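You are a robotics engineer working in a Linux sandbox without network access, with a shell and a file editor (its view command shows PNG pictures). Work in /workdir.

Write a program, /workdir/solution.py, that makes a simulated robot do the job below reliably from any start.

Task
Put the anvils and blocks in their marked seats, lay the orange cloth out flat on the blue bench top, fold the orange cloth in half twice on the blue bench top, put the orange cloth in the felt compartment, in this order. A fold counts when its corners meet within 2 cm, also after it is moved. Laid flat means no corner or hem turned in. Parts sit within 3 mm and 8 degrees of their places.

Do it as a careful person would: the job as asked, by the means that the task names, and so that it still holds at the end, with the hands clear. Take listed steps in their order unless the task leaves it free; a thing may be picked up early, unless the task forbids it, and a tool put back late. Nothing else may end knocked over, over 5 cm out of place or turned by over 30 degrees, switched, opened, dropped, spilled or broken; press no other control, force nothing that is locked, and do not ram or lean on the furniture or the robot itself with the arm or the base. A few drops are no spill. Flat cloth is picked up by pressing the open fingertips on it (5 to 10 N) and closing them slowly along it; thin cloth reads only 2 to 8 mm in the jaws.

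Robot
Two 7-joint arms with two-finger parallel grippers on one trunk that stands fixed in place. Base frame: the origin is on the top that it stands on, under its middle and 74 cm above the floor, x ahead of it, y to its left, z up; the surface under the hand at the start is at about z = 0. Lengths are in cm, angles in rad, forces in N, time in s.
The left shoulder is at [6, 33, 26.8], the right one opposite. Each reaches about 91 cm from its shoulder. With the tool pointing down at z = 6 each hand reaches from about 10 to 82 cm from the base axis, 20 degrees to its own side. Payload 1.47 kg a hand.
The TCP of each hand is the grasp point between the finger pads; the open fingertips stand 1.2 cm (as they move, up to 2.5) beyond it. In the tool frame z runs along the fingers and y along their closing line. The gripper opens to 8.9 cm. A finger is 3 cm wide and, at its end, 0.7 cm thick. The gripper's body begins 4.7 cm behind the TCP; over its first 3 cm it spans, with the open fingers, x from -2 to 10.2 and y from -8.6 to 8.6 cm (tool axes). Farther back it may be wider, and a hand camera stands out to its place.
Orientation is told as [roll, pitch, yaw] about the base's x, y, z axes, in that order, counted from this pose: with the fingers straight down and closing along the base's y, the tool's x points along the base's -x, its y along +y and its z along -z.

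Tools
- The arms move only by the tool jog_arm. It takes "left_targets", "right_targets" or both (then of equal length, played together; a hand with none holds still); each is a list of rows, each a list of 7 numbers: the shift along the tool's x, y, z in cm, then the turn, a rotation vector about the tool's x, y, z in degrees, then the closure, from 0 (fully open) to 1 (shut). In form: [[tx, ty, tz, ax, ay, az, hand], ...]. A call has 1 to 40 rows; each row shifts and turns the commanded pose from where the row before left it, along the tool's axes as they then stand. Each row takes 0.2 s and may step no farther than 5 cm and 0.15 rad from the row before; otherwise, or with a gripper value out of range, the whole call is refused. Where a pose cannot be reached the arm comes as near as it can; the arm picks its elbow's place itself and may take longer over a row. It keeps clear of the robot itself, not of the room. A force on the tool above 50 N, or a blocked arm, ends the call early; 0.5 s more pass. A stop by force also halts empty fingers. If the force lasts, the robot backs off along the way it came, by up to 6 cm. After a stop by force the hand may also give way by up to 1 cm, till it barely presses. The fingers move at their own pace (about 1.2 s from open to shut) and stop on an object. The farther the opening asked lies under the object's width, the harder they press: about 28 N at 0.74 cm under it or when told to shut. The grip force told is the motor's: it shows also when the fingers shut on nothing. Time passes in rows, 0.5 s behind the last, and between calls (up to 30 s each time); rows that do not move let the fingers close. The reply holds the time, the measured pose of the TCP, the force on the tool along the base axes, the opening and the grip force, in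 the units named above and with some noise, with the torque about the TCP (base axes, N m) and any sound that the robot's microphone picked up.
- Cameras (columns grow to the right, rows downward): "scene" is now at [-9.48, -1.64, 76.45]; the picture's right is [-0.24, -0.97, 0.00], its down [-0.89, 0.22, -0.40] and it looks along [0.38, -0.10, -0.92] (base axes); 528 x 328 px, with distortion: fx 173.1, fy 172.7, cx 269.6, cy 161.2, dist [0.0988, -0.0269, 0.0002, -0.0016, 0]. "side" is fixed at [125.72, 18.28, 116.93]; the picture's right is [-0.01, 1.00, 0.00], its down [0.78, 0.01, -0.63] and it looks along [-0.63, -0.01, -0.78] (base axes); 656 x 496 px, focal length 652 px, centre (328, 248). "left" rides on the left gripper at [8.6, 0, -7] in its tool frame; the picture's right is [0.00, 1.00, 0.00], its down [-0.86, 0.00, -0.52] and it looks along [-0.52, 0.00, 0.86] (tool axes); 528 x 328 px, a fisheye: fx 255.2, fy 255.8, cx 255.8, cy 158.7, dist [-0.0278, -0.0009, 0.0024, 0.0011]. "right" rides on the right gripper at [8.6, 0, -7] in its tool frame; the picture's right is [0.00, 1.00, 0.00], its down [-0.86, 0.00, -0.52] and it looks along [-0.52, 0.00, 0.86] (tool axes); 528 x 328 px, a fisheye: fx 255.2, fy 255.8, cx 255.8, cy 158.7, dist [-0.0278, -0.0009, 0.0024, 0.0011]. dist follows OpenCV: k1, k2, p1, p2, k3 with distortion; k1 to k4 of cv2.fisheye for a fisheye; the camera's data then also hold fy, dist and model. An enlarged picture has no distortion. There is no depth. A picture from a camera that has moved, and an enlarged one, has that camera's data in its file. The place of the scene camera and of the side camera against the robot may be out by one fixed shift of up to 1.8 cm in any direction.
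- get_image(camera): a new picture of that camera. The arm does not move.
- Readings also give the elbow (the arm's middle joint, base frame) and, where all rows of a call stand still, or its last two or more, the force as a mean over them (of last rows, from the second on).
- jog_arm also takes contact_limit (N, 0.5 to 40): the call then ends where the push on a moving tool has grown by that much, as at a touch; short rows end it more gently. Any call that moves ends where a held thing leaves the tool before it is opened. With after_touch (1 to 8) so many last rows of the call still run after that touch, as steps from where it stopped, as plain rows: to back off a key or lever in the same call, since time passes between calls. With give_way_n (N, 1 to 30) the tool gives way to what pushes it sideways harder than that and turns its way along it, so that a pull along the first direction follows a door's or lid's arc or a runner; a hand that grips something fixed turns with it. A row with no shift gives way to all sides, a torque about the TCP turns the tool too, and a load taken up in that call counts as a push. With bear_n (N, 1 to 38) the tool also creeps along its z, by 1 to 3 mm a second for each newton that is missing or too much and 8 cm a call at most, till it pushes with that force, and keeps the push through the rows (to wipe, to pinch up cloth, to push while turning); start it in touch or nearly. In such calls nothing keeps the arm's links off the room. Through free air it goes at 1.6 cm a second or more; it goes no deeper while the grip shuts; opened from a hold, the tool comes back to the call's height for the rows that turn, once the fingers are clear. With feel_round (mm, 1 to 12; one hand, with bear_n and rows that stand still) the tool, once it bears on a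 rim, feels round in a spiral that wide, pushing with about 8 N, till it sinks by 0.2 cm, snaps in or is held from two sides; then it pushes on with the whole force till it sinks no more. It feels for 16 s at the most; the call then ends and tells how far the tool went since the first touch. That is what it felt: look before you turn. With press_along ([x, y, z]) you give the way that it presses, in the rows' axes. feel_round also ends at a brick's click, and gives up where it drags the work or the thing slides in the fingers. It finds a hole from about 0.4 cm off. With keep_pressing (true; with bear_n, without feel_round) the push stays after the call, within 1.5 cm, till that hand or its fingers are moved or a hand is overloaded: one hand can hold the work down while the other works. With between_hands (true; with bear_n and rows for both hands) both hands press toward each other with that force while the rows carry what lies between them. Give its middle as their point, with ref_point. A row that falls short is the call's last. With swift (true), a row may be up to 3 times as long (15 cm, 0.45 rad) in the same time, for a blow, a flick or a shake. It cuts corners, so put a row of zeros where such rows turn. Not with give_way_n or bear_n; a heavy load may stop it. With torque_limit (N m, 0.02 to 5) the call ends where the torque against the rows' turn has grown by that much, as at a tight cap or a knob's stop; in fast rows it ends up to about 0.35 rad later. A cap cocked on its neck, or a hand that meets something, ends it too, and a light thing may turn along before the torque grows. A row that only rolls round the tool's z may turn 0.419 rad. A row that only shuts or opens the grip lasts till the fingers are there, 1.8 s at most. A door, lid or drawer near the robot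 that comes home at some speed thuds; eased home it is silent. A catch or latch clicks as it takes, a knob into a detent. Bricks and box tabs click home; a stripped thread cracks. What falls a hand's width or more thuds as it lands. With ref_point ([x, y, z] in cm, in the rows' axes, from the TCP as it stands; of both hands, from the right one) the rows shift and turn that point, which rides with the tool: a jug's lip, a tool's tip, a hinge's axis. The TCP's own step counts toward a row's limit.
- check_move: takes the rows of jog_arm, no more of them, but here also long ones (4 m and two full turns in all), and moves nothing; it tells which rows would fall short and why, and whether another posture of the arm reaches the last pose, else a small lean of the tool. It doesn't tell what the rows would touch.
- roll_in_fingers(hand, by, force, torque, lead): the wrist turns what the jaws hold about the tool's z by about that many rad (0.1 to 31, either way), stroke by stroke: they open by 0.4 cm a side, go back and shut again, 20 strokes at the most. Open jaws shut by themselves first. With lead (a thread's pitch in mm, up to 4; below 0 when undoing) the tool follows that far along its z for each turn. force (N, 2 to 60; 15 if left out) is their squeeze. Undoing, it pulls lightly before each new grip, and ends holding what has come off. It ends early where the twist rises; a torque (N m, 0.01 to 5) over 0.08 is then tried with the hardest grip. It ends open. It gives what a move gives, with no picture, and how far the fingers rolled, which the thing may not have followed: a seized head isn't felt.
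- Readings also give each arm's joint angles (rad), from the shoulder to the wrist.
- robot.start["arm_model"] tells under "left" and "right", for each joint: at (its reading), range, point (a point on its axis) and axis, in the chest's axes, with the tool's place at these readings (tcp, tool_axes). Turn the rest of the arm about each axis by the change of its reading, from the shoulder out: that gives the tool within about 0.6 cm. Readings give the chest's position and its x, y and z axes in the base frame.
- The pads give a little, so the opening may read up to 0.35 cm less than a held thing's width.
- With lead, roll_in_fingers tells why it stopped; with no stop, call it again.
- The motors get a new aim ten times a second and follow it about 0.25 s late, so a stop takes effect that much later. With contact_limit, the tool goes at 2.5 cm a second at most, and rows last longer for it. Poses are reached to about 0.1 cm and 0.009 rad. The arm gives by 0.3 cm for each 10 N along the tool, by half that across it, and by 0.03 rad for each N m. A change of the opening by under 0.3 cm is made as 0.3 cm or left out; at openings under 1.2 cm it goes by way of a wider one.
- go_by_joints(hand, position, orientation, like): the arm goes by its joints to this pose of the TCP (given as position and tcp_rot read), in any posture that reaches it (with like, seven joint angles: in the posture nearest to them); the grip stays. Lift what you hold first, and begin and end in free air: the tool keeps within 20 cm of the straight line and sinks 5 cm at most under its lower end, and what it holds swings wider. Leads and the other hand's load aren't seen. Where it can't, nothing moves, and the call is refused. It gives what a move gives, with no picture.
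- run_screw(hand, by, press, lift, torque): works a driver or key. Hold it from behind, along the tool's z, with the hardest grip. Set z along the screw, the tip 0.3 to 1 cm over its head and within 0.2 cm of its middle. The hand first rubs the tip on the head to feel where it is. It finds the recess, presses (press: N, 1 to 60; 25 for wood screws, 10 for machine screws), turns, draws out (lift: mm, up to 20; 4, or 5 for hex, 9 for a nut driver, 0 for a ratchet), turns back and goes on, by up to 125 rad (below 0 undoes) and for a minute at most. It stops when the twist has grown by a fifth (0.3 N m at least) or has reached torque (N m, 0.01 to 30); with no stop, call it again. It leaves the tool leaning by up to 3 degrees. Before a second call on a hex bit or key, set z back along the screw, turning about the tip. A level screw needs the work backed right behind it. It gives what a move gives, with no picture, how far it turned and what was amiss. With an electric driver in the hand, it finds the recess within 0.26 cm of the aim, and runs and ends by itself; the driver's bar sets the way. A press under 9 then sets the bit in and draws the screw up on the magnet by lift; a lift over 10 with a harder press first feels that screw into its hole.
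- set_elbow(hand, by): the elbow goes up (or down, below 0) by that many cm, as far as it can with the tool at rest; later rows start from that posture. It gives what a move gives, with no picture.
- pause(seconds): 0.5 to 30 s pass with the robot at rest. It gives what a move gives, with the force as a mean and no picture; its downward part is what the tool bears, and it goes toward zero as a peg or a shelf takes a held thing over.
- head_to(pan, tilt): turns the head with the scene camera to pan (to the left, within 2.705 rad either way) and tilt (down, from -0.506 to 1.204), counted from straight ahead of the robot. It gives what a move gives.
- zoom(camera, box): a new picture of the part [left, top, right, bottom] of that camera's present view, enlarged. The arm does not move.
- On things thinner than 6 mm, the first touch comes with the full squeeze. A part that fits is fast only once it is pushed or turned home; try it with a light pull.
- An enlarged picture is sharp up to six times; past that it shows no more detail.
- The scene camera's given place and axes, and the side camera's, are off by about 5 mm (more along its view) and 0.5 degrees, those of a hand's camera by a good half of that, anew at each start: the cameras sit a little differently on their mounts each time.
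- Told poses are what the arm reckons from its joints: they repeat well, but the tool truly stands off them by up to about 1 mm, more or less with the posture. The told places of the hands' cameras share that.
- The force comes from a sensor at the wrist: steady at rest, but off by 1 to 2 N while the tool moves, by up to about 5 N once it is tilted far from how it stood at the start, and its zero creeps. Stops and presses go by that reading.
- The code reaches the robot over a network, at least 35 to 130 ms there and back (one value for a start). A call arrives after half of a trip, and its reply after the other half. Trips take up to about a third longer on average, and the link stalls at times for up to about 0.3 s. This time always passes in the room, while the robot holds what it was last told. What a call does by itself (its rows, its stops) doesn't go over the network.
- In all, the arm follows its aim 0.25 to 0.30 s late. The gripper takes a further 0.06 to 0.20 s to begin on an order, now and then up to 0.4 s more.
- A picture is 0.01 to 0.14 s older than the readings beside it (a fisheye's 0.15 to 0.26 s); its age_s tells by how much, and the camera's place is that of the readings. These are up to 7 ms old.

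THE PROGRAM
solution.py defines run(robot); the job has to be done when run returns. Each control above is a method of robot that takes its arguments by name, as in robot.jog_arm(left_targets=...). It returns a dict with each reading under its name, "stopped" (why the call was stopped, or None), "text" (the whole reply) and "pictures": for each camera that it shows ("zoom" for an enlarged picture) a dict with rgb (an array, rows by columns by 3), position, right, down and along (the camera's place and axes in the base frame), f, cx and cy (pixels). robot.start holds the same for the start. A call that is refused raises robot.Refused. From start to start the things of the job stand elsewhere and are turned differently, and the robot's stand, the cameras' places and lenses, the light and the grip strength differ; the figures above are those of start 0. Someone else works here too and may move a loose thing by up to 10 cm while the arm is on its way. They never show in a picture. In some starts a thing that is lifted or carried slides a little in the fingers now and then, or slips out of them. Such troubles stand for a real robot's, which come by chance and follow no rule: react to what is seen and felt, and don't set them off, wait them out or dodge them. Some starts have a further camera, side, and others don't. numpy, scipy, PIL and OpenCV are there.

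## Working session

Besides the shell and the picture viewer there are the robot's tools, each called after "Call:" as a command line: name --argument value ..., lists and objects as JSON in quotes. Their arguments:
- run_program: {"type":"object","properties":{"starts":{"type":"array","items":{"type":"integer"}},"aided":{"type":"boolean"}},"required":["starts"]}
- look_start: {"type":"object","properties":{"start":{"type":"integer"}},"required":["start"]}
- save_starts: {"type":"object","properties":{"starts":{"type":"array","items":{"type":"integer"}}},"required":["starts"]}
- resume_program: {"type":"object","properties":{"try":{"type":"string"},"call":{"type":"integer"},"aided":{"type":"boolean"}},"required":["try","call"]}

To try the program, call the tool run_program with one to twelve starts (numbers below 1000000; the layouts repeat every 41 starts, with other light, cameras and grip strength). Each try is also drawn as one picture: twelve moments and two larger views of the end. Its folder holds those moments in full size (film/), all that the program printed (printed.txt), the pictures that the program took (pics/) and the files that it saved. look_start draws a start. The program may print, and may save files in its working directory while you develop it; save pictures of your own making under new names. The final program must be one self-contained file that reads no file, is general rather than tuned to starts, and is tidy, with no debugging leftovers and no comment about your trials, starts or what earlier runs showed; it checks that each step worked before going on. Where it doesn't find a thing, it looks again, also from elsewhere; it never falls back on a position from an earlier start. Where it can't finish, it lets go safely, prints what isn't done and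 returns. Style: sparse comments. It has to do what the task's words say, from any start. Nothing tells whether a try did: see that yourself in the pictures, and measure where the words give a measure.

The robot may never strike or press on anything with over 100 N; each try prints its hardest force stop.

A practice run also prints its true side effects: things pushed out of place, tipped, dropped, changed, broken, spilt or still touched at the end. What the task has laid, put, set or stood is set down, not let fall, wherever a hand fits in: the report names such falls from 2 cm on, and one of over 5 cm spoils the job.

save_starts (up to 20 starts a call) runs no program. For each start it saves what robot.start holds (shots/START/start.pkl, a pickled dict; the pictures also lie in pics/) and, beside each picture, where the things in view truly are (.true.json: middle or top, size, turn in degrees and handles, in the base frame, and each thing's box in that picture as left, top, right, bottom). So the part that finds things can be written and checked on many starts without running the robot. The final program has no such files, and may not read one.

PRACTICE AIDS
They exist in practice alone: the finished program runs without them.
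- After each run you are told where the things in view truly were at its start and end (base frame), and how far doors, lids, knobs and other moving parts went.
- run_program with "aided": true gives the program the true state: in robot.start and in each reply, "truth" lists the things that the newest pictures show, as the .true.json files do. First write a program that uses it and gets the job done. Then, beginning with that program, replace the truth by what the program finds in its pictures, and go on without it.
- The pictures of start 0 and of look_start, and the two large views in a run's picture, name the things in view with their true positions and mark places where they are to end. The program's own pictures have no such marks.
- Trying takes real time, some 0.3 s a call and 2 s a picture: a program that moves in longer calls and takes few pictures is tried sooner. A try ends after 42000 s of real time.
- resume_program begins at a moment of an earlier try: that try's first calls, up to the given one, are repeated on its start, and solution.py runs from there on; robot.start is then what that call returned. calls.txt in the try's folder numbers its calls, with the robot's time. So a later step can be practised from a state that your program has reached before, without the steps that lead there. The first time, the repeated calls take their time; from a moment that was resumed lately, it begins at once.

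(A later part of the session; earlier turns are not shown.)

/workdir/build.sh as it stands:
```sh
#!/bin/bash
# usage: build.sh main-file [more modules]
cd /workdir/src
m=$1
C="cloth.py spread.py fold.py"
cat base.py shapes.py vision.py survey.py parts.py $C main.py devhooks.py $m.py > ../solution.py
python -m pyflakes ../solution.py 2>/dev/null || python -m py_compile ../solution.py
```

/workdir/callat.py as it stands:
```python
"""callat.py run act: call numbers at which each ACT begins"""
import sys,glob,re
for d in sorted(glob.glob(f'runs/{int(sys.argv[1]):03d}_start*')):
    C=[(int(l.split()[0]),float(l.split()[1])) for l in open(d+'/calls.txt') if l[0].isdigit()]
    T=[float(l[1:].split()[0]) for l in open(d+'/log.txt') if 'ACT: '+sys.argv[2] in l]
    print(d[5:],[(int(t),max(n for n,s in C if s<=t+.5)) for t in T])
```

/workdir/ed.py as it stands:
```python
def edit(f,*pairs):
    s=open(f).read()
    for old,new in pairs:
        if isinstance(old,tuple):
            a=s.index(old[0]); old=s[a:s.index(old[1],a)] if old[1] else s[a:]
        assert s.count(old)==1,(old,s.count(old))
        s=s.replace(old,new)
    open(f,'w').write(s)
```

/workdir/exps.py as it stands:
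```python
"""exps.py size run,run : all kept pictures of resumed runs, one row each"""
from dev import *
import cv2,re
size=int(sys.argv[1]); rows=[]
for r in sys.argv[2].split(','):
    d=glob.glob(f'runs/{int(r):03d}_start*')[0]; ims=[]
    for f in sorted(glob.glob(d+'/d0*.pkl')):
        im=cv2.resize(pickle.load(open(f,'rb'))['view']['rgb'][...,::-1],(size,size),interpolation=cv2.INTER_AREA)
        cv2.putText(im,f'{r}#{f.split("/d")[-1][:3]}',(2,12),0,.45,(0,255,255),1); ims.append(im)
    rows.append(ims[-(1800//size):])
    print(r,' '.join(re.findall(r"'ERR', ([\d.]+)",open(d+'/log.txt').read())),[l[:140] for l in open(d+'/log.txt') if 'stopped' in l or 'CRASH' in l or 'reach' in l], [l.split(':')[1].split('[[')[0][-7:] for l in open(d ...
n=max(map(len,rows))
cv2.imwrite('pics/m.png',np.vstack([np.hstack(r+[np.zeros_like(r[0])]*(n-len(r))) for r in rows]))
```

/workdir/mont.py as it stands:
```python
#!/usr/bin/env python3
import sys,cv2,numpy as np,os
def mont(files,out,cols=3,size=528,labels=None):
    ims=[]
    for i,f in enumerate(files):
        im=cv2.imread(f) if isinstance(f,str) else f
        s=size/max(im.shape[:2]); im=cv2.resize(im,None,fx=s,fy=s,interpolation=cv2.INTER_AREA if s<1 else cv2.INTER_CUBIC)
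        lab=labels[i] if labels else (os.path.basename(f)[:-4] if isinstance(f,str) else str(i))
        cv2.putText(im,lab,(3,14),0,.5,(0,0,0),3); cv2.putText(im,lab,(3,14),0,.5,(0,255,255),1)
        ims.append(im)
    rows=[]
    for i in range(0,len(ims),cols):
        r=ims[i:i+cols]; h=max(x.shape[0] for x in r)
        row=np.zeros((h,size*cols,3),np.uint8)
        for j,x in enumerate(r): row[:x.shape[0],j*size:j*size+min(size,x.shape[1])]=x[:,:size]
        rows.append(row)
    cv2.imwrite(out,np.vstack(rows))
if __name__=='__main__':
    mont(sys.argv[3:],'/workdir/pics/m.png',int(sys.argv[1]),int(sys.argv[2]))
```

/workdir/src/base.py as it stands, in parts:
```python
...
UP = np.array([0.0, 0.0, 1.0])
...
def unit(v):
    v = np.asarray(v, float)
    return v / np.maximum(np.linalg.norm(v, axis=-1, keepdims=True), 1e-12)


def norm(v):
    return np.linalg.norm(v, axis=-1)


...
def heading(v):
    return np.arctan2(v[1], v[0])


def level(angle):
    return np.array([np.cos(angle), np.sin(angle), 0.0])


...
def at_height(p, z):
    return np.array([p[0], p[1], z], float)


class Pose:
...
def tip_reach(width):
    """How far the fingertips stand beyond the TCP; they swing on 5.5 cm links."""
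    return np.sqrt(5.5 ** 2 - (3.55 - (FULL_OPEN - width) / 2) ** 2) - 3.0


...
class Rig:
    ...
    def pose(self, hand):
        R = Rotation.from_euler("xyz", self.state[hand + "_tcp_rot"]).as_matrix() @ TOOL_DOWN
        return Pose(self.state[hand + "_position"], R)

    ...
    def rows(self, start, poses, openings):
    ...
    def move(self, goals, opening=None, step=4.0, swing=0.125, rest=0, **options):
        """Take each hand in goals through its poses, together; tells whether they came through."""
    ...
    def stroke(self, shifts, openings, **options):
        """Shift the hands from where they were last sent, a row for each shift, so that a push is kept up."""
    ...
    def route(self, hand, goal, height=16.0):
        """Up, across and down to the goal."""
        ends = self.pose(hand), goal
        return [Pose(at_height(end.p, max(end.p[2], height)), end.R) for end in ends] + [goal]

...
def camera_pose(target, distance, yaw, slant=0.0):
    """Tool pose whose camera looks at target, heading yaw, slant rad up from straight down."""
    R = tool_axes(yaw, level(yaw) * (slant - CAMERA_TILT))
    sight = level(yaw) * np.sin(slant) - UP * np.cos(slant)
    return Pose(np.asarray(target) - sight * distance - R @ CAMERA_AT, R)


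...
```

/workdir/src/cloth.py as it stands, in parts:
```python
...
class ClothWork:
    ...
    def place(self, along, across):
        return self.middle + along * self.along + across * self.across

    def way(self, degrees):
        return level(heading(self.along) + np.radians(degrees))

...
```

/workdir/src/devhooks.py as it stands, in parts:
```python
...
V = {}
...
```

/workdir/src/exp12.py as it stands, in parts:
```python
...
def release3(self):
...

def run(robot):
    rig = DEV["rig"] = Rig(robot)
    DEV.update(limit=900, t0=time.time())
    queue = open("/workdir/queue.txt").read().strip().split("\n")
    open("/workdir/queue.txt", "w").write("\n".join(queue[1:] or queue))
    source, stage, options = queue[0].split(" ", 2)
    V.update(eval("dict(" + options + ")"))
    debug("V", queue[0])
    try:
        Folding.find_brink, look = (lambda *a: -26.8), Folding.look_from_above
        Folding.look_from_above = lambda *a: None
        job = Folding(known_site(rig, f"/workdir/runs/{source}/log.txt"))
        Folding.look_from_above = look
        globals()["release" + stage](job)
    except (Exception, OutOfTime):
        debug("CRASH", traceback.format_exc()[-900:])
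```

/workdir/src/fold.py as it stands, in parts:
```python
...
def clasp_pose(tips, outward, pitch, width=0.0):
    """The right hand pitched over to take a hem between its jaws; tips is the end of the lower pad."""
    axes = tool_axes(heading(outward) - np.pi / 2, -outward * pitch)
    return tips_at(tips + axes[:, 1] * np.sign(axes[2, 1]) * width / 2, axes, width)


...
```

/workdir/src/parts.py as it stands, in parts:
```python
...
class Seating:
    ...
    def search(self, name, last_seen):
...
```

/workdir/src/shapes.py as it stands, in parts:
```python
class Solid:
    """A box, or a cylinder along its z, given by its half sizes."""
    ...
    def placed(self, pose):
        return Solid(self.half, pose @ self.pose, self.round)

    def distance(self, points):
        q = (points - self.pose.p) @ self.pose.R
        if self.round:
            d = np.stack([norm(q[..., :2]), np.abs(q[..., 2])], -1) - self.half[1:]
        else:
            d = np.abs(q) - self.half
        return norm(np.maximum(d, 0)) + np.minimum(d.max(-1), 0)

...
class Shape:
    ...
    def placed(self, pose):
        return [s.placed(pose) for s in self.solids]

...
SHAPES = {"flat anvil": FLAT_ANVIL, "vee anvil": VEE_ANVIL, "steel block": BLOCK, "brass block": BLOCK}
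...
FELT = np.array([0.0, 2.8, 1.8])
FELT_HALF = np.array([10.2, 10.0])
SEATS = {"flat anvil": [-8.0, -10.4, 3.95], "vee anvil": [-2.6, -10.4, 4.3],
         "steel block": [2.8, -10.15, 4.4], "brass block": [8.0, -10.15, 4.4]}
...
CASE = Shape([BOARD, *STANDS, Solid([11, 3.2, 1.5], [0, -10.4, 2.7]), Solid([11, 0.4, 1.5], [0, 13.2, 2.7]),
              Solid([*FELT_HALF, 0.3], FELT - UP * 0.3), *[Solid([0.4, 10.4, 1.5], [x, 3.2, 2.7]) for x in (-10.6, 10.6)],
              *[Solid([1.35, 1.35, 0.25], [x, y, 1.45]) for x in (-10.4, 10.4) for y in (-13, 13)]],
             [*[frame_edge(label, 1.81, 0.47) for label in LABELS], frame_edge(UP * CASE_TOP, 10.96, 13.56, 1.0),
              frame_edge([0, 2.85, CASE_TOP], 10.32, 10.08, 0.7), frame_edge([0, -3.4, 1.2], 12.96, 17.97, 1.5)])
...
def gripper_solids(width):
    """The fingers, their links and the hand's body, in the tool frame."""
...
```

```bash
cd /workdir; cat dev.py | head -30; cat > t40.py <<'EOF'
from dev import *
obst = CASE.solids + [s for n,sh in SHAPES.items() for s in sh.placed(Pose(SEATS[n]))]
obst = [s for s in obst if not (s.half[0]==FELT_HALF[0] and s.half[1]==FELT_HALF[1])]
def gp(width):
    grid = np.stack(np.meshgrid(*[np.linspace(-1, 1, 11)] * 3), -1).reshape(-1, 3)
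    grid = grid[np.abs(grid).max(1) == 1]
    camera = [Solid([2.0, 2.5, 2.4], [8.4, 0, -7.8]), Solid([3.0, 2.5, 1.5], [6.0, 0, -11.0])]
    return np.vstack([s.pose(grid * s.half) for s in gripper_solids(width) + camera])
for deg in (-45,):
  o=level(np.radians(deg))
  for by,z in ((7.5,1.6),(7.5,2.4),(7.5,3.0),(8.5,2.0),(9.5,2.5),(10.5,3.5)):
    print(deg,by,z,[ (p,[round(float(min(s.distance(clasp_pose(FELT+o*by+UP*z,o,p,w)(gp(w))).min() for s in obst)),1) for w in (0,2)]) for p in (0.45,0.6,0.75,0.9,1.05)])
EOF
python t40.py; python t32.py 49 | head -70
```

```text
import pickle,glob,sys,time,numpy as np
np.set_printoptions(precision=3,suppress=True,linewidth=200)
from mont import mont
def load_src(g,*names):
    for n in names: exec(compile(open(f'/workdir/src/{n}.py').read(),f'/workdir/src/{n}.py','exec'),g)
def data(s,run='006'):
    d=pickle.load(open(f'/workdir/runs/{run}_start{s}/data.pkl','rb'))
    d['T']={t['name']:t for t in d['truth']}
    return d
S=[0,1,2,3,4,7,9,11,12,13,15,22]
DEVSRC='''
def mkview(l,mount=Pose()):
    return View(l['pic'],mount,[x.placed(Pose(*l['tool'])) for x in gripper_solids(l.get('width',8.9))])
def draw(view,items,up=1,crop=None):
    im=cv2.resize(view.rgb[...,::-1],None,fx=up,fy=up,interpolation=cv2.INTER_CUBIC)
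    for shape,pose in items:
        p=view.project(pose(shape.outline(pose.inv()(view.pose.p))[0])) if hasattr(shape,'outline') else view.project(pose(shape))
        for q in (p+.5)*up-.5:
            if np.all(np.abs(q)<1e4): cv2.circle(im,tuple(np.round(q*8).astype(int).tolist()),6,(0,0,255),-1,cv2.LINE_AA,3)
    if crop is not None:
        c=view.project(crop[0])*up; r=crop[1]*view.f[0]/norm(crop[0]-view.pose.p)*up
        im=cv2.getRectSubPix(im,(int(2*r),int(2*r)),tuple(map(float,c)))
    return im
'''
DEVSRC+='''
def unplain(x):
    if isinstance(x,dict):
        if x.get('kind')=='pose': return Pose(x['p'],x['R'])
        if x.get('kind')=='view':
            v=View.__new__(View); v.rgb=x['rgb']; v.tone=None; v.told=unplain(x['told']); v.pose=unplain(x['pose']); v.f=x['f']; v.centre=x['centre']; v.lens=x['lens']
416
    look   #52   1.36 [28.6  8.2  0.1] [0.4 0.1 0.1] [1.3 0.4 0.1] [0.6 0.8 0.4]
    look   #53   1.26 [ 25.2 -25.4   0.1] [-0.1  0.3  0.1] [-0.6  1.1  0.1] [-0.8  0.3  0.3]
    TROUBLE: the cloth's layers do not lie evenly
423
    look   #34   1.85 [28.9  9.7  0.1] [-0.7 -0.8  0.1] [-0.8 -0.5  0.2] [-0.2 -0.9  1.6]
    look   #35   1.97 [ 24.2 -23.8   0.1] [ 0.8 -0.7  0.0] [ 0.5 -0.8  0.2] [ 1.0 -0.1  1.7]
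    hand   #36   2.52 [ 25.1 -29.2  -1.7] [ 0.7 -0.3 -0.1] [ 0.5 -1.0  0.5] [ 0.7 -1.0  2.2]
    clasped: 0.31 [ 1.7 -0.3  3.8]
    hand   #37   0.99 [ 25.1 -29.8   0.7] [ 0.7 -0.7  0.0] [ 0.5 -0.7  0.1] [ 0.7 -0.4  0.1]
    peek   #38   1.00 [ 23.3 -13.6  28.4] [ 1.0 -0.1  0.0] [ 0.8 -0.2  0.2] [0.7 0.0 0.0]
    peek   #39   0.73 [-7.3  9.1 22.7] [ 0.4  0.6 -0.1] [0.4 0.4 0.2] [ 0.2  0.5 -0.1]
    dangle #40   0.73 [-7.3  9.1 22.7] [ 0.4  0.6 -0.1] [0.4 0.4 0.2] [ 0.2  0.5 -0.1]
    peek   #41   0.73 [ 5.3 -3.6  4.8] [ 0.4  0.6 -0.1] [0.4 0.5 0.1] [ 0.2  0.5 -0.1]
    peek   #42   2.75 [ 7.2 -5.4  1.9] [0.1 0.9 0.1] [-0.2  0.9  0.2] [-1.2  1.7  1.8]
    ACT: i [ 7.35 -4.55  2.24]
    front  #43   2.50 [ 7.2 -5.3  1.9] [0.2 0.8 0.0] [-0.2  0.8  0.2] [-1.2  1.6  1.5]
    ACT: i [ 6.72 -3.92  2.24]
    front  #44   2.39 [ 7.2 -5.3  1.9] [0.2 0.8 0.0] [-0.2  0.8  0.2] [-1.1  1.5  1.5]
    TROUBLE: the cloth's corners do not meet
423
    look   #84   0.75 [28.5  8.1  0.1] [-0.5 -0.4  0.0] [ 0.1 -0.1  0.1] [-0.3  0.3  0.2]
    look   #85   1.14 [ 24.9 -24.3   0.1] [ 0.3 -0.5  0.0] [ 0.2 -0.1  0.1] [-0.3 -1.1  0.1]
    hand   #86   1.15 [ 25.8 -29.3  -1.3] [ 0.2  0.0 -0.6] [0.0 0.1 0.1] [-0.4 -0.9 -0.3]
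    clasped: 0.25 [1.  0.2 2.6]
    hand   #87   1.42 [ 25.7 -29.8   0.5] [ 0.2 -0.3  0.0] [0.1 0.0 0.0] [-0.3 -1.3  0.4]
    look   #88   1.93 [ 25.5 -23.6   0.2] [-0.1 -0.4 -0.1] [-0.3 -0.2  0.0] [-0.7 -1.8 -0.1]
    hand   #89   1.66 [ 26.1 -28.5  -1.2] [ 0.0 -0.1 -0.4] [-0.1 -0.1  0.0] [-0.6 -1.5 -0.4]
    clasped: 0.20 [ 1.2 -0.3  1.5]
    hand   #90   1.93 [ 26.1 -29.2   0.4] [-0.1 -0.1  0.0] [-0.2 -0.2  0.1] [-0.5 -1.8  0.5]
    look   #91   1.77 [ 25.5 -23.7   0.2] [ 0.0 -0.7 -0.1] [-0.2  0.0  0.1] [-0.5 -1.7 -0.1]
    hand   #92   1.75 [ 26.1 -28.6  -1.1] [ 0.0 -0.6 -0.3] [-0.2 -0.1  0.1] [-0.5 -1.6 -0.5]
    clasped: 0.25 [ 1.4 -0.6  1.9]
    hand   #93   1.91 [ 26.1 -29.2   0.3] [ 0.1 -0.5  0.2] [-0.2 -0.1  0.1] [-0.4 -1.8  0.5]
    look   #94   1.77 [ 25.5 -23.6   0.2] [-0.2 -0.9 -0.1] [-0.3 -0.1  0.1] [-0.5 -1.7 -0.1]
    TROUBLE: the right hand did not catch the cloth's 
430
    look   #101  1.25 [28.6  7.9  0.1] [1.2 0.3 0.2] [ 0.3 -0.4  0.2] [1.0 0.1 0.3]
    look   #102  1.02 [ 24.5 -24.9   0.1] [-0.2  1.0  0.1] [0.5 0.3 0.2] [0.3 0.2 0.3]
    hand   #103  1.91 [ 25.3 -29.4  -1.8] [-0.2 -0.3  1.5] [ 0.5 -1.1  1.3] [ 0.5 -1.2  1.4]
    clasped: 0.32 [ 0.1 -0.6  3.4]
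    hand   #104  1.24 [ 25.3 -30.7   0.8] [-0.2  0.8 -0.1] [ 0.5  0.2 -0.1] [ 0.5 -0.2  0.1]
    peek   #105  1.21 [ 24.1 -13.7  28.5] [-0.6  0.6 -0.5] [ 0.3  0.2 -0.5] [ 0.5  0.2 -0.2]
    peek   #106  0.91 [-6.8  9.6 22.8] [-0.7 -0.3 -0.5] [-0.1  0.2 -0.5] [-0.1  0.3 -0.2]
    dangle #107  0.91 [-6.8  9.6 22.8] [-0.7 -0.3 -0.5] [-0.1  0.2 -0.5] [-0.1  0.3 -0.2]
464
    look   #81   1.06 [27.7  9.0  0.1] [ 0.1 -0.4  0.1] [ 1.0 -0.3  0.2] [ 0.6 -0.2  0.2]
    look   #82   0.94 [ 24.6 -25.6   0.1] [0.2 0.1 0.1] [0.2 0.9 0.2] [0.2 0.5 0.3]
    hand   #83   1.61 [ 25.1 -29.7  -1.7] [ 0.4 -1.3  0.4] [ 0.4 -0.6  1.1] [ 0.4 -1.1  1.1]
    clasped: 0.36 [ 0.3 -0.2  2.3]
    hand   #84   0.93 [ 25.4 -31.1   0.8] [ 0.3 -0.3  0.1] [0.1 0.6 0.0] [0.2 0.1 0.2]
    peek   #85   0.93 [ 24.2 -13.8  28.8] [ 0.5 -0.1  0.0] [-0.1  0.4 -0.5] [ 0.2  0.2 -0.1]
    peek   #86   0.91 [-6.7  9.5 23.2] [ 0.2  0.4 -0.1] [-0.5  0.1 -0.6] [-0.3  0.1 -0.2]
    dangle #87   0.91 [-6.7  9.5 23.2] [ 0.2  0.4 -0.1] [-0.5  0.1 -0.6] [-0.3  0.1 -0.2]
    peek   #88   0.86 [ 6.3 -3.1  5.5] [ 0.2  0.3 -0.2] [-0.5  0.0 -0.6] [-0.2  0.0 -0.2]
    peek   #89   1.16 [ 7.8 -5.3  2.4] [0.1 0.6 0.0] [-0.9  0.7  0.2] [-0.5  0.6  0.5]
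    ACT: i [ 7.35 -4.55  2.24]
    front  #90   1.16 [ 7.9 -5.4  1.9] [0.0 0.7 0.1] [-0.9  0.7  0.2] [-0.7  0.6  0.2]
    look   #91   1.16 [ 7.9 -5.4  1.9] [0.0 0.7 0.1] [-0.9  0.7  0.2] [-0.7  0.6  0.2]
    TROUBLE: the cloth's layers do not lie evenly
471
    look   #65   1.63 [27.5  8.4  0.1] [ 0.1 -0.2  0.9] [0.7 0.2 1.0] [1.2 0.0 1.1]
    look   #66   1.77 [ 24.7 -25.2   0.1] [0.1 0.1 0.9] [-0.2  0.7  1.4] [0.3 0.9 1.5]
    hand   #67   2.83 [ 25.2 -29.3  -1.7] [ 0.5 -1.6  1.2] [ 0.0 -1.0  2.4] [ 0.5 -1.0  2.6]
    clasped: 0.43 [-2.1 -0.3  1.8]
    hand   #68   0.71 [ 25.2 -30.5   0.7] [ 0.3 -0.2  0.1] [-0.2  0.3  0.1] [0.5 0.2 0.1]
    peek   #69   0.77 [ 24.2 -13.6  28.7] [ 0.3  0.0 -0.1] [-0.4  0.3 -0.2] [ 0.2  0.4 -0.5]
    peek   #70   0.94 [-6.9  9.5 23.1] [0.1 0.3 0.0] [-0.6 -0.3 -0.2] [-0.5  0.3 -0.5]
    dangle #71   0.94 [-6.9  9.5 23.1] [0.1 0.3 0.0] [-0.6 -0.3 -0.2] [-0.5  0.3 -0.5]
    peek   #72   0.83 [ 6.1 -3.1  5.1] [0.1 0.2 0.1] [-0.6 -0.2 -0.1] [-0.5  0.2 -0.4]Traceback (most recent call last):
  File "/workdir/t40.py", line 2, in <module>
    obst = CASE.solids + [s for n,sh in SHAPES.items() for s in sh.placed(Pose(SEATS[n]))]
           ^^^^
NameError: name 'CASE' is not defined
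```

```bash
cd /workdir; sed -n 30,60p dev.py; sed -i 's/^from dev import \*/from dev import *\nimport dev\nload_src(globals(),"base","shapes","vision","survey","parts","cloth","spread","fold")/' t40.py; python t40.py
```

```text
            v=View.__new__(View); v.rgb=x['rgb']; v.tone=None; v.told=unplain(x['told']); v.pose=unplain(x['pose']); v.f=x['f']; v.centre=x['centre']; v.lens=x['lens']
            v.size=np.array(v.rgb.shape[1::-1]); v.fingers=[Solid(h,unplain(p),r) for h,p,r in x['fingers']]; return v
        return {k:unplain(v) for k,v in x.items()}
    if isinstance(x,list): return [unplain(v) for v in x]
    return x
def kept(run,s,n):
    f=glob.glob(f'/workdir/runs/{run:03d}_start{s}/d{n:03d}_*.pkl' if isinstance(n,int) else f'/workdir/runs/{run:03d}_start{s}/d*_{n}.pkl')
    return unplain(pickle.load(open(f[0],'rb'))) if isinstance(n,int) else [unplain(pickle.load(open(g,'rb'))) for g in sorted(f)]
'''
-45 7.5 1.6 [(0.45, [0.5, 0.5]), (0.6, [0.1, 0.1]), (0.75, [-0.4, -0.4]), (0.9, [-0.8, -0.8]), (1.05, [-1.3, -1.3])]
-45 7.5 2.4 [(0.45, [1.2, 1.2]), (0.6, [0.4, 0.4]), (0.75, [-0.0, -0.0]), (0.9, [-0.5, -0.5]), (1.05, [-0.8, -0.8])]
-45 7.5 3.0 [(0.45, [1.7, 1.7]), (0.6, [0.9, 0.9]), (0.75, [0.2, 0.2]), (0.9, [-0.3, -0.3]), (1.05, [-0.6, -0.6])]
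-45 8.5 2.0 [(0.45, [0.7, 0.7]), (0.6, [-0.2, -0.2]), (0.75, [-0.6, -0.6]), (0.9, [-0.8, -0.8]), (1.05, [-1.4, -1.4])]
-45 9.5 2.5 [(0.45, [1.2, 1.2]), (0.6, [0.3, 0.3]), (0.75, [-0.2, -0.2]), (0.9, [-0.4, -0.4]), (1.05, [-1.1, -1.1])]
-45 10.5 3.5 [(0.45, [1.3, 1.3]), (0.6, [1.1, 1.1]), (0.75, [0.9, 0.9]), (0.9, [0.4, 0.4]), (1.05, [-0.1, -0.1])]
```

```bash
cd /workdir; python callat.py 049 st 2>&1 | head -20; grep -n "" runs/049_start423/calls.txt | sed -n 136,156p | cut -c1-150; python - <<'EOF'
from ed import edit
edit('src/exp12.py',('def run(robot):','''def release4(self):
    rig, felt, outward = self.rig, self.site.case(FELT), self.way(-45)
    tool = rig.pose("right")
    back = -unit(at_height(tool.R[:, 2], 0))
    corner, drop = at_height(tool([0, 0, tip_reach(0)]) + 2.33 * back, 0), 18
    rig.stroke({"left": np.outer([0.5, 1.5, 4], UP)}, [7.0] * 3)
    rig.move({"left": rig.route("left", camera_pose(felt, 52, heading(self.way(205)), 0.85))})
    up = [clasp_pose(corner - back * by + UP * z, back, pitch) for by, z, pitch in V.get("up", ((5, 5, 1.0), (10, 14, 0.6)))]
    up.append(clasp_pose(self.place(-9, -13) + UP * (drop + 9), self.way(255), 0.45))
    over = [clasp_pose(felt + outward * by + UP * z, outward, 0.45) for by, z in ((-4, drop + 7), (-10, drop + 4), (-10.5, drop + 1.5))]
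    rig.move({"right": up}, step=2.5)
    rig.move({"right": over}, step=2, rest=3)
    release3(self)


def run(robot):'''))
EOF
./build.sh exp12
```

```text
049_start416 [(412, 194)]
049_start423 [(259, 133), (625, 301)]
049_start430 [(862, 400)]
049_start457 []
049_start464 [(713, 337)]
049_start471 [(572, 262)]
049_start473 [(344, 167), (702, 331)]
049_start498 [(420, 206)]
049_start505 [(363, 179), (794, 378)]
049_start512 [(810, 383)]
049_start514 [(377, 180), (896, 401)]
049_start555 []
136:136 270.8 s jog_arm
137:137 273.0 s jog_arm
138:138 273.1 s zoom
139:139 279.4 s jog_arm
140:140 283.4 s jog_arm
141:141 287.4 s jog_arm
142:142 290.0 s jog_arm
143:143 290.0 s zoom
144:144 292.8 s jog_arm
145:145 292.9 s zoom
146:146 294.2 s jog_arm
147:147 298.0 s jog_arm
148:148 302.1 s jog_arm
149:149 302.2 s zoom
150:150 308.0 s jog_arm
151:151 308.1 s zoom
152:152 308.1 s zoom
153:153 312.9 s jog_arm
154:154 312.9 s zoom
155:155 315.4 s jog_arm
156:156 315.5 s zoom
```

```bash
cd /workdir; cat > queue.txt <<'EOF'
049_start423 4 up=((3,4,1.3),(8,12,1.3),(10,21,1.3),(10,21,1.35),(10,21,0.6)),ways=[[(-6,16.4,.45),(2,9,.5),(5.7,4.6,.6),(7.0,3.0,.6)],[(7,3,.6,1),(7,3,.6,2),(7,3,.6,2),(7,3,.6,2),(8,3,.6,2),(9,3.2,.6,2),(10,3.8,.6,2),(10.5,5,.6,2),(10.5,7,.6,2),(10.5,7,.6,2)]],pats=[(9.5,3)]
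049_start423 4 ways=[[(-6,16.4,.45),(2,9,.5),(5.7,4.6,.6),(7.0,3.0,.6)],[(7,3,.6,1),(7,3,.6,2),(7,3,.6,2),(7,3,.6,2),(8,3,.6,2),(9,3.2,.6,2),(10,3.8,.6,2),(10.5,5,.6,2),(10.5,7,.6,2),(10.5,7,.6,2)]],pats=[(9.5,3)]
EOF
```

```text
(no output)
```

Call:
resume_program --try "049_start423" --call 145 --aided true

```text
start 423: the program ran to its end; ended at 334 s after 17 calls; force stops 0; side effects: none; picture: runs/057_start423/film.png
truly, at the start (base frame, cm): flat anvil middle [52.7, -8.3, 1.8], turned -35.0 degrees; vee anvil middle [37.6, -21.6, 3.3], turned -105.0 degrees; steel hardness block middle [30.8, -25.4, 1.6], turned -67.0 degrees; brass hardness block middle [44.5, -13.4, 2.1], turned 139.0 degrees; orange cloth middle [53.4, 25.9, 2.2], its own corners [[46.0, 26.8, 1.1], [56.4, 34.9, 1.1], [52.7, 29.6, 6.4], [51.9, 15.5, 0.1]], 24% lying open; blue bench top top [31.8, 15.6, 0.0], turned 45.0 degrees; felt compartment top [25.6, 0.5, 1.8], turned 45.0 degrees; anvil case middle [27.6, -1.5, 2.7], turned 45.0 degrees; anvil case work board middle [30.1, -3.9, 1.7], turned 45.0 degrees
truly, at the end (base frame, cm): flat anvil middle [52.7, -8.3, 1.8], turned -35.0 degrees; vee anvil middle [37.6, -21.6, 3.3], turned -105.0 degrees; steel hardness block middle [30.8, -25.4, 1.6], turned -67.0 degrees; brass hardness block middle [44.5, -13.4, 2.1], turned 139.0 degrees; orange cloth middle [25.3, 0.4, 2.1], its own corners [[34.6, 0.4, 3.4], [35.7, 0.6, 2.2], [35.9, 0.6, 2.1], [36.2, 0.2, 1.9]], 24% lying open; blue bench top top [31.8, 15.6, 0.0], turned 45.0 degrees; felt compartment top [25.6, 0.5, 1.8], turned 45.0 degrees; anvil case middle [27.6, -1.5, 2.7], turned 45.0 degrees; anvil case work board middle [30.1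, -3.9, 1.7], turned 45.0 degrees
```

Call:
resume_program --try "049_start423" --call 145 --aided true

```text
start 423: the program ran to its end; ended at 333 s after 17 calls; force stops 0; side effects: none; picture: runs/058_start423/film.png
truly, at the start (base frame, cm): flat anvil middle [52.7, -8.3, 1.8], turned -35.0 degrees; vee anvil middle [37.6, -21.6, 3.3], turned -105.0 degrees; steel hardness block middle [30.8, -25.4, 1.6], turned -67.0 degrees; brass hardness block middle [44.5, -13.4, 2.1], turned 139.0 degrees; orange cloth middle [53.4, 25.9, 2.2], its own corners [[46.0, 26.8, 1.1], [56.4, 34.9, 1.1], [52.7, 29.6, 6.4], [51.9, 15.5, 0.1]], 24% lying open; blue bench top top [31.8, 15.6, 0.0], turned 45.0 degrees; felt compartment top [25.6, 0.5, 1.8], turned 45.0 degrees; anvil case middle [27.6, -1.5, 2.7], turned 45.0 degrees; anvil case work board middle [30.1, -3.9, 1.7], turned 45.0 degrees
truly, at the end (base frame, cm): flat anvil middle [52.7, -8.3, 1.8], turned -35.0 degrees; vee anvil middle [37.6, -21.6, 3.3], turned -105.0 degrees; steel hardness block middle [30.8, -25.4, 1.6], turned -67.0 degrees; brass hardness block middle [44.5, -13.4, 2.1], turned 139.0 degrees; orange cloth middle [25.5, 0.7, 2.1], its own corners [[34.7, 0.2, 3.5], [35.8, 0.3, 2.2], [36.0, 0.4, 2.0], [36.3, 0.0, 1.9]], 27% lying open; blue bench top top [31.8, 15.6, 0.0], turned 45.0 degrees; felt compartment top [25.6, 0.5, 1.8], turned 45.0 degrees; anvil case middle [27.6, -1.5, 2.7], turned 45.0 degrees; anvil case work board middle [30.1, -3.9, 1.7], turned 45.0 degrees
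```

```bash
cd /workdir; cat > t41.py <<'EOF'
"""t41.py runs : corners per stage in resumed runs"""
import sys,glob,re,ast
import numpy as np
np.set_printoptions(precision=1,suppress=True,linewidth=250,floatmode='fixed')
for run in sys.argv[1].split(','):
  for f in glob.glob(f'runs/{int(run):03d}_start*/log.txt'):
    L=[l.split('] ',1)[1].strip() for l in open(f)]; rows=[]
    for t in L:
        m=re.search(r'\((\[\[[^(]*\]\]), ',t)
        if m and not t.startswith('V'): rows.append((t,np.array(ast.literal_eval(m[1]))))
        elif 'reach' in t or 'CRASH' in t or 'force' in t: print('  !',t[:200])
    order=np.argsort(rows[-1][1][:,2]); print(f)
    for t,c in rows:
        c=c[order]; e=np.linalg.norm(c[:,None]-c,axis=-1).max()
        print('   ',t.split(':')[0].ljust(6),re.search(r'#(\d+)',t)[0].ljust(5),'%.2f'%e,c[0],*(c[1:]-c[0]))
EOF
python t41.py 57,58; python exps.py 400 57,58
```

```text
runs/057_start423/log.txt
    hand   #1    0.87 [ 5.1 -3.4  6.1] [ 0.5  0.7 -0.1] [0.4 0.5 0.2] [0.3 0.5 0.0]
    hand   #2    2.24 [ 7.2 -4.8  1.9] [0.0 0.5 0.2] [-0.1  0.6  0.3] [-1.0  1.2  1.6]
    hand   #3    2.17 [ 7.2 -4.8  1.9] [0.0 0.5 0.2] [-0.1  0.6  0.3] [-1.0  1.2  1.5]
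    look   #4    2.17 [ 7.2 -4.8  1.9] [0.0 0.5 0.2] [-0.1  0.6  0.3] [-1.0  1.2  1.5]
runs/058_start423/log.txt
    hand   #1    0.71 [ 5.1 -3.4  6.1] [0.5 0.5 0.0] [0.5 0.4 0.3] [0.3 0.5 0.1]
    hand   #2    2.24 [ 7.1 -5.0  1.9] [0.1 0.5 0.1] [-0.1  0.5  0.3] [-1.0  1.2  1.6]
    hand   #3    2.24 [ 7.1 -5.0  1.9] [0.1 0.5 0.1] [-0.1  0.5  0.3] [-1.0  1.2  1.6]
    look   #4    2.24 [ 7.1 -5.0  1.9] [0.1 0.5 0.1] [-0.1  0.5  0.3] [-1.0  1.2  1.6]
57 0.81 2.27 2.2 2.2 [] ['252.14 ']
58 0.7 2.27 2.27 2.27 [] ['252.08 ']
```

View /workdir/pics/m.png

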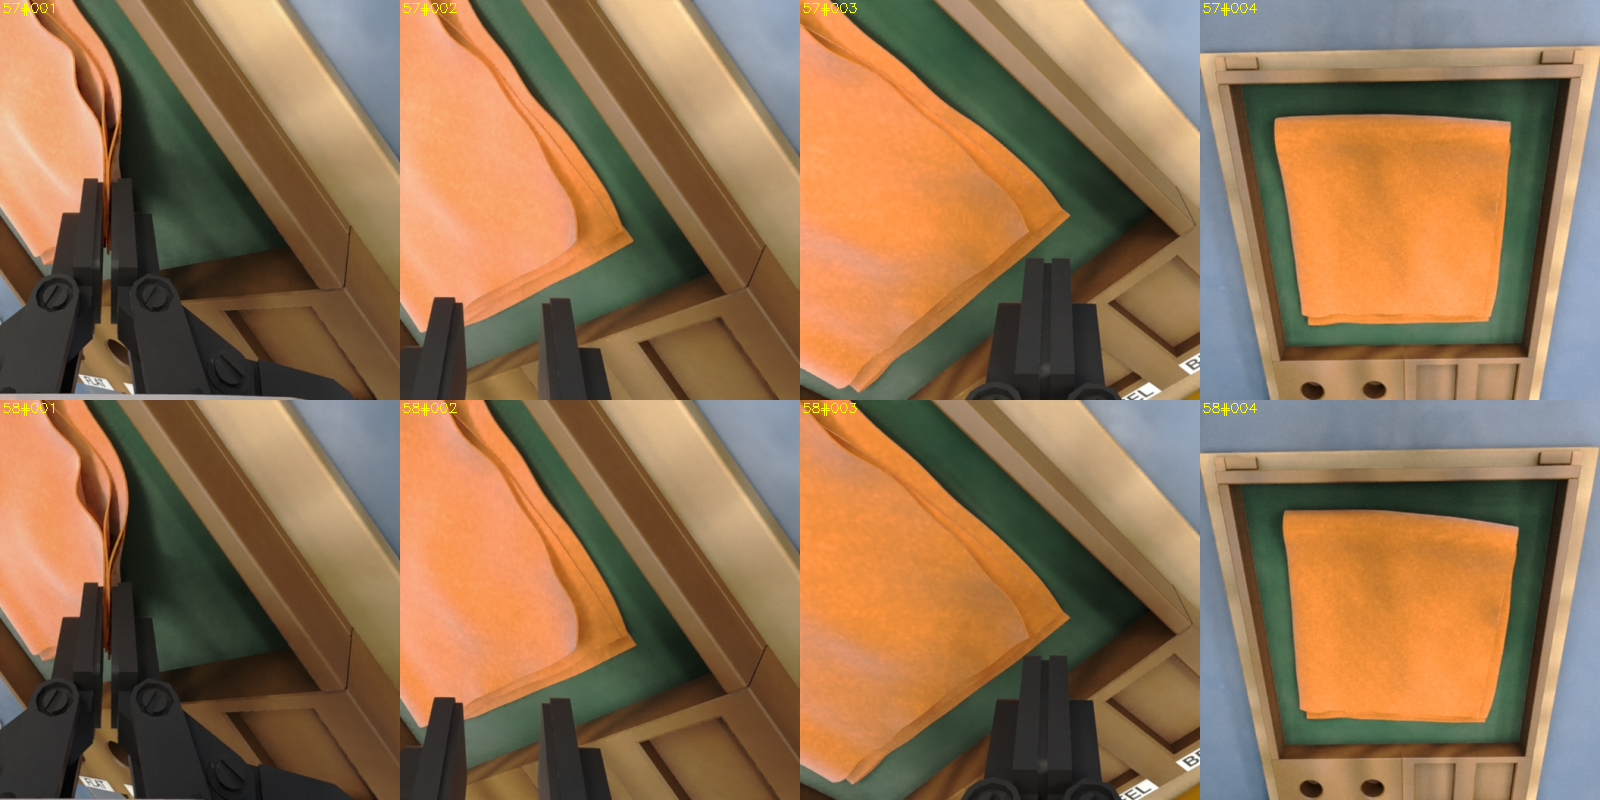

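```bash
cd /workdir
cat > t42.py <<'EOF'
"""t42.py runs : corner offsets (outward, sideways, z) of layers 2..4 against the bottom one: on the bench after fold 2 and after the stow"""
import sys,glob,re,ast
import numpy as np
np.set_printoptions(precision=1,suppress=True,linewidth=250,floatmode='fixed',sign='+')
def cs(t):
    m=re.search(r'\((\[\[[^(]*\]\]), ',t); return None if not m else np.array(ast.literal_eval(m[1]))
def rel(c,order,deg):
    a=np.radians(deg); R=np.array([[np.cos(a),np.sin(a),0],[-np.sin(a),np.cos(a),0],[0,0,1]])
    c=c[order]; return (c[1:]-c[0])@R.T, np.linalg.norm(c[:,None]-c,axis=-1).max()
B,S=[],[]
for run in sys.argv[1].split(','):
  for f in sorted(glob.glob(f'runs/{int(run):03d}_start*/log.txt'),key=lambda f:int(re.search(r'start(\d+)',f)[1])):
    L=[l.split('] ',1)[1].strip() for l in open(f) if '] ' in l]
    s=re.search(r'start(\d+)',f)[1]
    for i,l in enumerate(L):
        if l=='ACT: f2':
            j=next((k for k in range(i+1,len(L)) if L[k].startswith(('TROUBLE','STOWED','CRASH')) or L[k]=='ACT: f1'),len(L))
            st=next((k for k in range(i,j) if L[k]=='ACT: st'),j)
            fr=[cs(t) for t in L[i:st] if t.startswith('front') and cs(t) is not None]
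            if not fr: continue
            order=np.argsort(fr[-1][:,2]); b,e=rel(fr[-1],order,145)
            line=f'{run} {s:>3} {e:.2f} '+' '.join(map(str,b)); B.append(b)
            fr=[cs(t) for t in L[st:j] if t.startswith('front') and cs(t) is not None]
            if fr:
                b,e=rel(fr[-1],order,-45); line+=f' || {e:.2f} '+' '.join(map(str,b)); S.append(b)
            print(line)
print(np.median(B,0)); print(np.median(S,0))
EOF
python t42.py 43,46,48,49
```

```text
43  44 1.28 [+0.3 -0.2 +0.2] [-0.4 -0.6 +0.8] [-0.3 +0.6 +0.8] || 1.24 [+0.4 -0.2 +0.1] [+0.2 -1.1 +0.6] [+0.4 -0.1 +0.1]
43  48 2.85 [+0.8 +0.2 +0.1] [-0.1 +1.0 +0.2] [+0.7 -1.7 +0.4]
43  95 0.85 [+0.2 +0.2 +0.1] [-0.3 +0.5 +0.2] [-0.5 -0.1 +0.3] || 1.08 [+0.4 +0.6 +0.1] [+0.2 +0.2 +0.2] [-0.3 -0.1 +0.5]
43 111 1.91 [+0.1 +0.7 +0.1] [+0.3 +0.2 +0.1] [+0.5 -1.1 +0.6] || 1.75 [+0.1 -0.1 +0.1] [+0.4 -0.4 +0.0] [+0.9 -1.5 +0.0]
43 129 1.83 [-0.9 -1.3 +0.4] [-0.1 +0.0 +0.7] [+0.1 +0.2 +0.7] || 1.96 [-1.6 -1.1 +0.3] [-0.7 -0.1 +0.3] [-0.1 -0.1 +0.4]
46 170 1.44 [-0.6 +0.5 +0.0] [-1.0 +0.8 +0.1] [-0.3 -0.2 +0.9] || 1.18 [-0.8 +0.5 +0.0] [-0.8 +0.7 +0.0] [-0.6 -0.0 +0.9]
46 177 3.06 [+1.1 -1.3 +0.0] [+0.9 -1.2 +0.1] [+0.4 -3.0 +0.3]
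46 184 4.52 [-0.5 +4.3 +0.0] [+0.1 -0.2 +0.1] [-0.9 +3.6 +0.2]
46 184 2.14 [+0.0 -0.2 +0.0] [+1.0 +1.0 +0.1] [-0.5 +1.8 +0.3]
46 211 2.43 [-1.2 +1.1 +0.0] [-1.1 +1.6 +0.0] [+0.2 -0.3 +0.4]
46 218 2.84 [-1.4 +2.2 +0.2] [+0.5 +0.1 +0.5] [-1.1 +1.3 +0.5]
46 218 1.81 [+0.2 -0.3 +0.0] [-0.9 +1.1 +0.2] [+0.5 +0.1 +0.6] || 7.47 [+5.2 -5.2 -1.0] [+3.8 -4.0 -0.9] [+5.2 -4.9 -0.4]
46 225 5.51 [+0.1 -0.8 +0.0] [-3.0 +3.8 +0.3] [-1.5 +2.7 +0.5]
46 227 1.93 [-0.2 +0.8 +0.0] [-0.8 +1.7 +0.1] [-1.4 +0.7 +0.7] || 1.54 [-0.5 +0.5 +0.0] [+0.1 -0.3 +0.2] [-1.1 +0.6 +0.4]
46 227 0.81 [-0.3 -0.1 +0.1] [-0.8 +0.1 +0.2] [-0.5 +0.0 +0.3]
46 252 1.99 [+0.1 -0.0 +0.1] [-1.8 +0.5 +0.3] [-1.5 +0.6 +0.7] || 1.86 [-0.1 +0.1 +0.3] [-1.5 +0.8 +0.7] [-1.1 +1.0 +1.1]
46 252 1.22 [-0.5 +0.2 +0.1] [-1.2 +0.3 +0.2] [-0.8 +0.2 +0.9]
46 259 2.44 [+0.1 +0.6 +0.1] [+0.6 +0.0 +0.1] [-1.7 +0.8 +0.7]
46 266 3.06 [+0.1 -2.6 +0.0] [-0.3 +0.4 +0.3] [+0.4 -2.4 +0.4]
46 268 0.70 [+0.0 -0.2 +0.0] [-0.2 -0.5 +0.1] [-0.3 -0.6 +0.2] || 1.10 [+0.2 -0.8 +0.1] [+0.2 -1.1 +0.2] [-0.1 -0.6 +0.2]
46 309 1.69 [-0.4 -1.2 +0.0] [-0.6 -1.4 +0.1] [+0.3 -0.1 +0.7] || 1.39 [-0.6 -0.6 +0.0] [-0.8 -1.1 +0.1] [-0.6 +0.1 +0.9]
48 293 1.86 [+1.0 +1.3 +0.1] [+0.7 +0.6 +0.1] [+0.3 +1.8 +0.3] || 5.12 [+2.7 -3.4 +0.0] [+2.8 -4.3 +0.0] [+2.1 -2.0 +0.2]
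48 293 1.22 [+0.3 +0.3 +0.0] [+0.4 +0.6 +0.5] [-0.7 +0.6 +0.7] || 1.35 [-0.2 +0.6 +0.0] [+0.0 +0.7 +0.5] [-0.9 +0.8 +0.6]
48 300 1.08 [+0.0 +0.0 +0.0] [-0.2 +0.6 +0.1] [-0.8 +0.4 +0.6] || 1.82 [-0.1 -0.1 -0.1] [-0.1 +0.5 +0.0] [-0.4 +1.6 +0.5]
48 300 1.58 [-0.7 +1.3 +0.0] [+0.0 +0.1 +0.2] [-1.1 +0.7 +0.9] || 1.89 [-0.6 +1.1 +0.1] [+0.5 -0.1 +0.2] [-1.0 +1.0 +0.7]
48 307 1.84 [+0.4 +0.0 +0.3] [-0.4 +1.7 +0.5] [-1.0 +1.0 +0.7] || 2.36 [+0.4 +0.5 +0.1] [-0.6 +1.9 +0.2] [-0.2 +2.3 +0.3]
48 307 2.53 [+0.4 +0.4 +0.3] [+0.1 +2.4 +0.9] [-0.4 +1.4 +1.0]
48 341 2.19 [-0.0 -0.5 +0.0] [+0.4 +1.6 +0.0] [-0.8 +1.1 +0.4]
48 350 1.85 [-0.3 -1.8 +0.2] [+0.5 -1.0 +0.4] [-0.3 -0.2 +1.0] || 5.92 [-2.7 +4.0 +0.9] [+1.0 -0.6 -0.1] [+0.4 +0.7 +0.2]
48 375 1.97 [+0.1 -0.4 +0.0] [-1.2 +1.0 +0.5] [-0.1 +0.4 +0.6] || 2.75 [+0.2 -0.2 +0.0] [-1.7 +1.7 +0.5] [-0.7 +0.4 +0.5]
48 382 1.64 [+0.0 +0.6 +0.0] [+0.1 +1.6 +0.1] [-0.3 +0.5 +0.9] || 1.88 [-0.4 +0.8 +0.0] [-0.6 +1.8 +0.1] [+0.0 +1.4 +0.8]
48 389 1.36 [+0.3 +0.1 +0.1] [-0.1 +1.2 +0.7] [-0.7 +0.8 +0.7] || 1.53 [+0.1 +0.4 +0.5] [+0.0 +1.1 +0.7] [-0.5 +1.2 +0.8]
48 432 2.06 [-0.1 +0.1 +0.1] [-0.9 +1.2 +0.2] [-1.2 +1.6 +0.5]
49 416 1.36 [-0.3 -0.3 +0.1] [-0.8 -1.1 +0.1] [-0.0 -1.0 +0.4]
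49 423 1.85 [+0.1 +1.1 +0.1] [+0.4 +0.9 +0.2] [-0.4 +0.9 +1.6] || 2.39 [-0.4 +0.7 +0.0] [-0.7 +0.4 +0.2] [-1.8 +0.3 +1.5]
49 423 0.75 [+0.2 +0.6 +0.0] [-0.1 +0.0 +0.1] [+0.4 -0.1 +0.2]
49 430 2.93 [-0.3 +0.4 +0.1] [-1.9 +2.2 +0.3] [-1.8 +2.3 +0.4]
49 430 1.25 [-0.8 -0.9 +0.2] [-0.5 +0.2 +0.2] [-0.8 -0.7 +0.3]
49 464 1.06 [-0.3 +0.3 +0.1] [-1.0 -0.3 +0.2] [-0.6 -0.2 +0.2] || 1.16 [-0.5 +0.5 +0.1] [-1.1 -0.1 +0.2] [-0.9 -0.1 +0.2]
49 471 1.63 [-0.2 +0.1 +0.9] [-0.5 -0.6 +1.0] [-1.0 -0.7 +1.1] || 1.78 [-0.5 +0.2 +0.9] [-0.8 -0.7 +1.1] [-1.4 +0.4 +1.0]
49 473 1.08 [-0.4 -0.5 +0.1] [-0.2 -0.2 +0.1] [-0.3 -0.3 +1.0] || 1.08 [-1.0 -0.4 +0.1] [-0.5 -0.1 +0.1] [-0.5 +0.1 +0.6]
49 473 1.32 [-0.6 -1.1 +0.4] [-0.2 -0.2 +0.8] [-0.1 -0.6 +0.8] || 1.72 [-1.4 -0.8 +0.5] [-0.6 -0.2 +1.0] [-0.9 -0.6 +0.8]
49 498 0.96 [-0.2 -0.3 +0.0] [-0.0 -0.1 +0.1] [+0.1 -0.5 +0.8] || 0.73 [-0.1 -0.2 -0.2] [-0.3 -0.4 +0.0] [-0.4 -0.4 +0.4]
49 505 0.75 [-0.7 -0.2 +0.2] [-0.4 +0.4 +0.2] [-0.2 -0.1 +0.3] || 1.83 [-1.8 -0.4 +0.3] [-0.9 +0.2 +0.5] [-1.3 -0.4 +0.4]
49 505 1.17 [+0.0 +0.1 +0.0] [-0.8 -0.7 +0.3] [-0.0 -0.9 +0.6] || 1.95 [-0.5 -0.1 +0.1] [-1.6 -1.1 +0.3] [-1.1 -0.9 +0.4]
49 512 2.18 [+0.0 +0.9 +0.1] [-0.3 -0.3 +0.2] [-1.9 -0.1 +0.6]
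49 512 0.47 [-0.3 -0.1 +0.1] [-0.2 -0.2 +0.2] [+0.1 -0.2 +0.3] || 1.08 [-0.6 -0.1 +0.1] [-0.8 -0.5 +0.3] [-0.4 +0.5 +0.3]
49 514 1.21 [+0.2 -0.2 +0.1] [-0.5 -0.3 +0.2] [-0.7 -1.0 +0.3] || 2.29 [-0.3 -0.4 +0.4] [-1.3 -0.8 +0.4] [-1.8 -1.3 +0.5]
49 514 1.09 [-0.7 -0.2 +0.2] [-0.8 +0.6 +0.3] [-0.7 +0.1 +0.5]
49 555 2.14 [+0.6 +2.0 +0.0] [+0.2 +1.8 +0.1] [+0.3 +1.0 +0.4]
[[+0.0 +0.0 +0.1]
 [-0.3 +0.3 +0.2]
 [-0.4 +0.1 +0.6]]
[[-0.4 -0.1 +0.1]
 [-0.6 -0.1 +0.2]
 [-0.5 +0.1 +0.5]]
```

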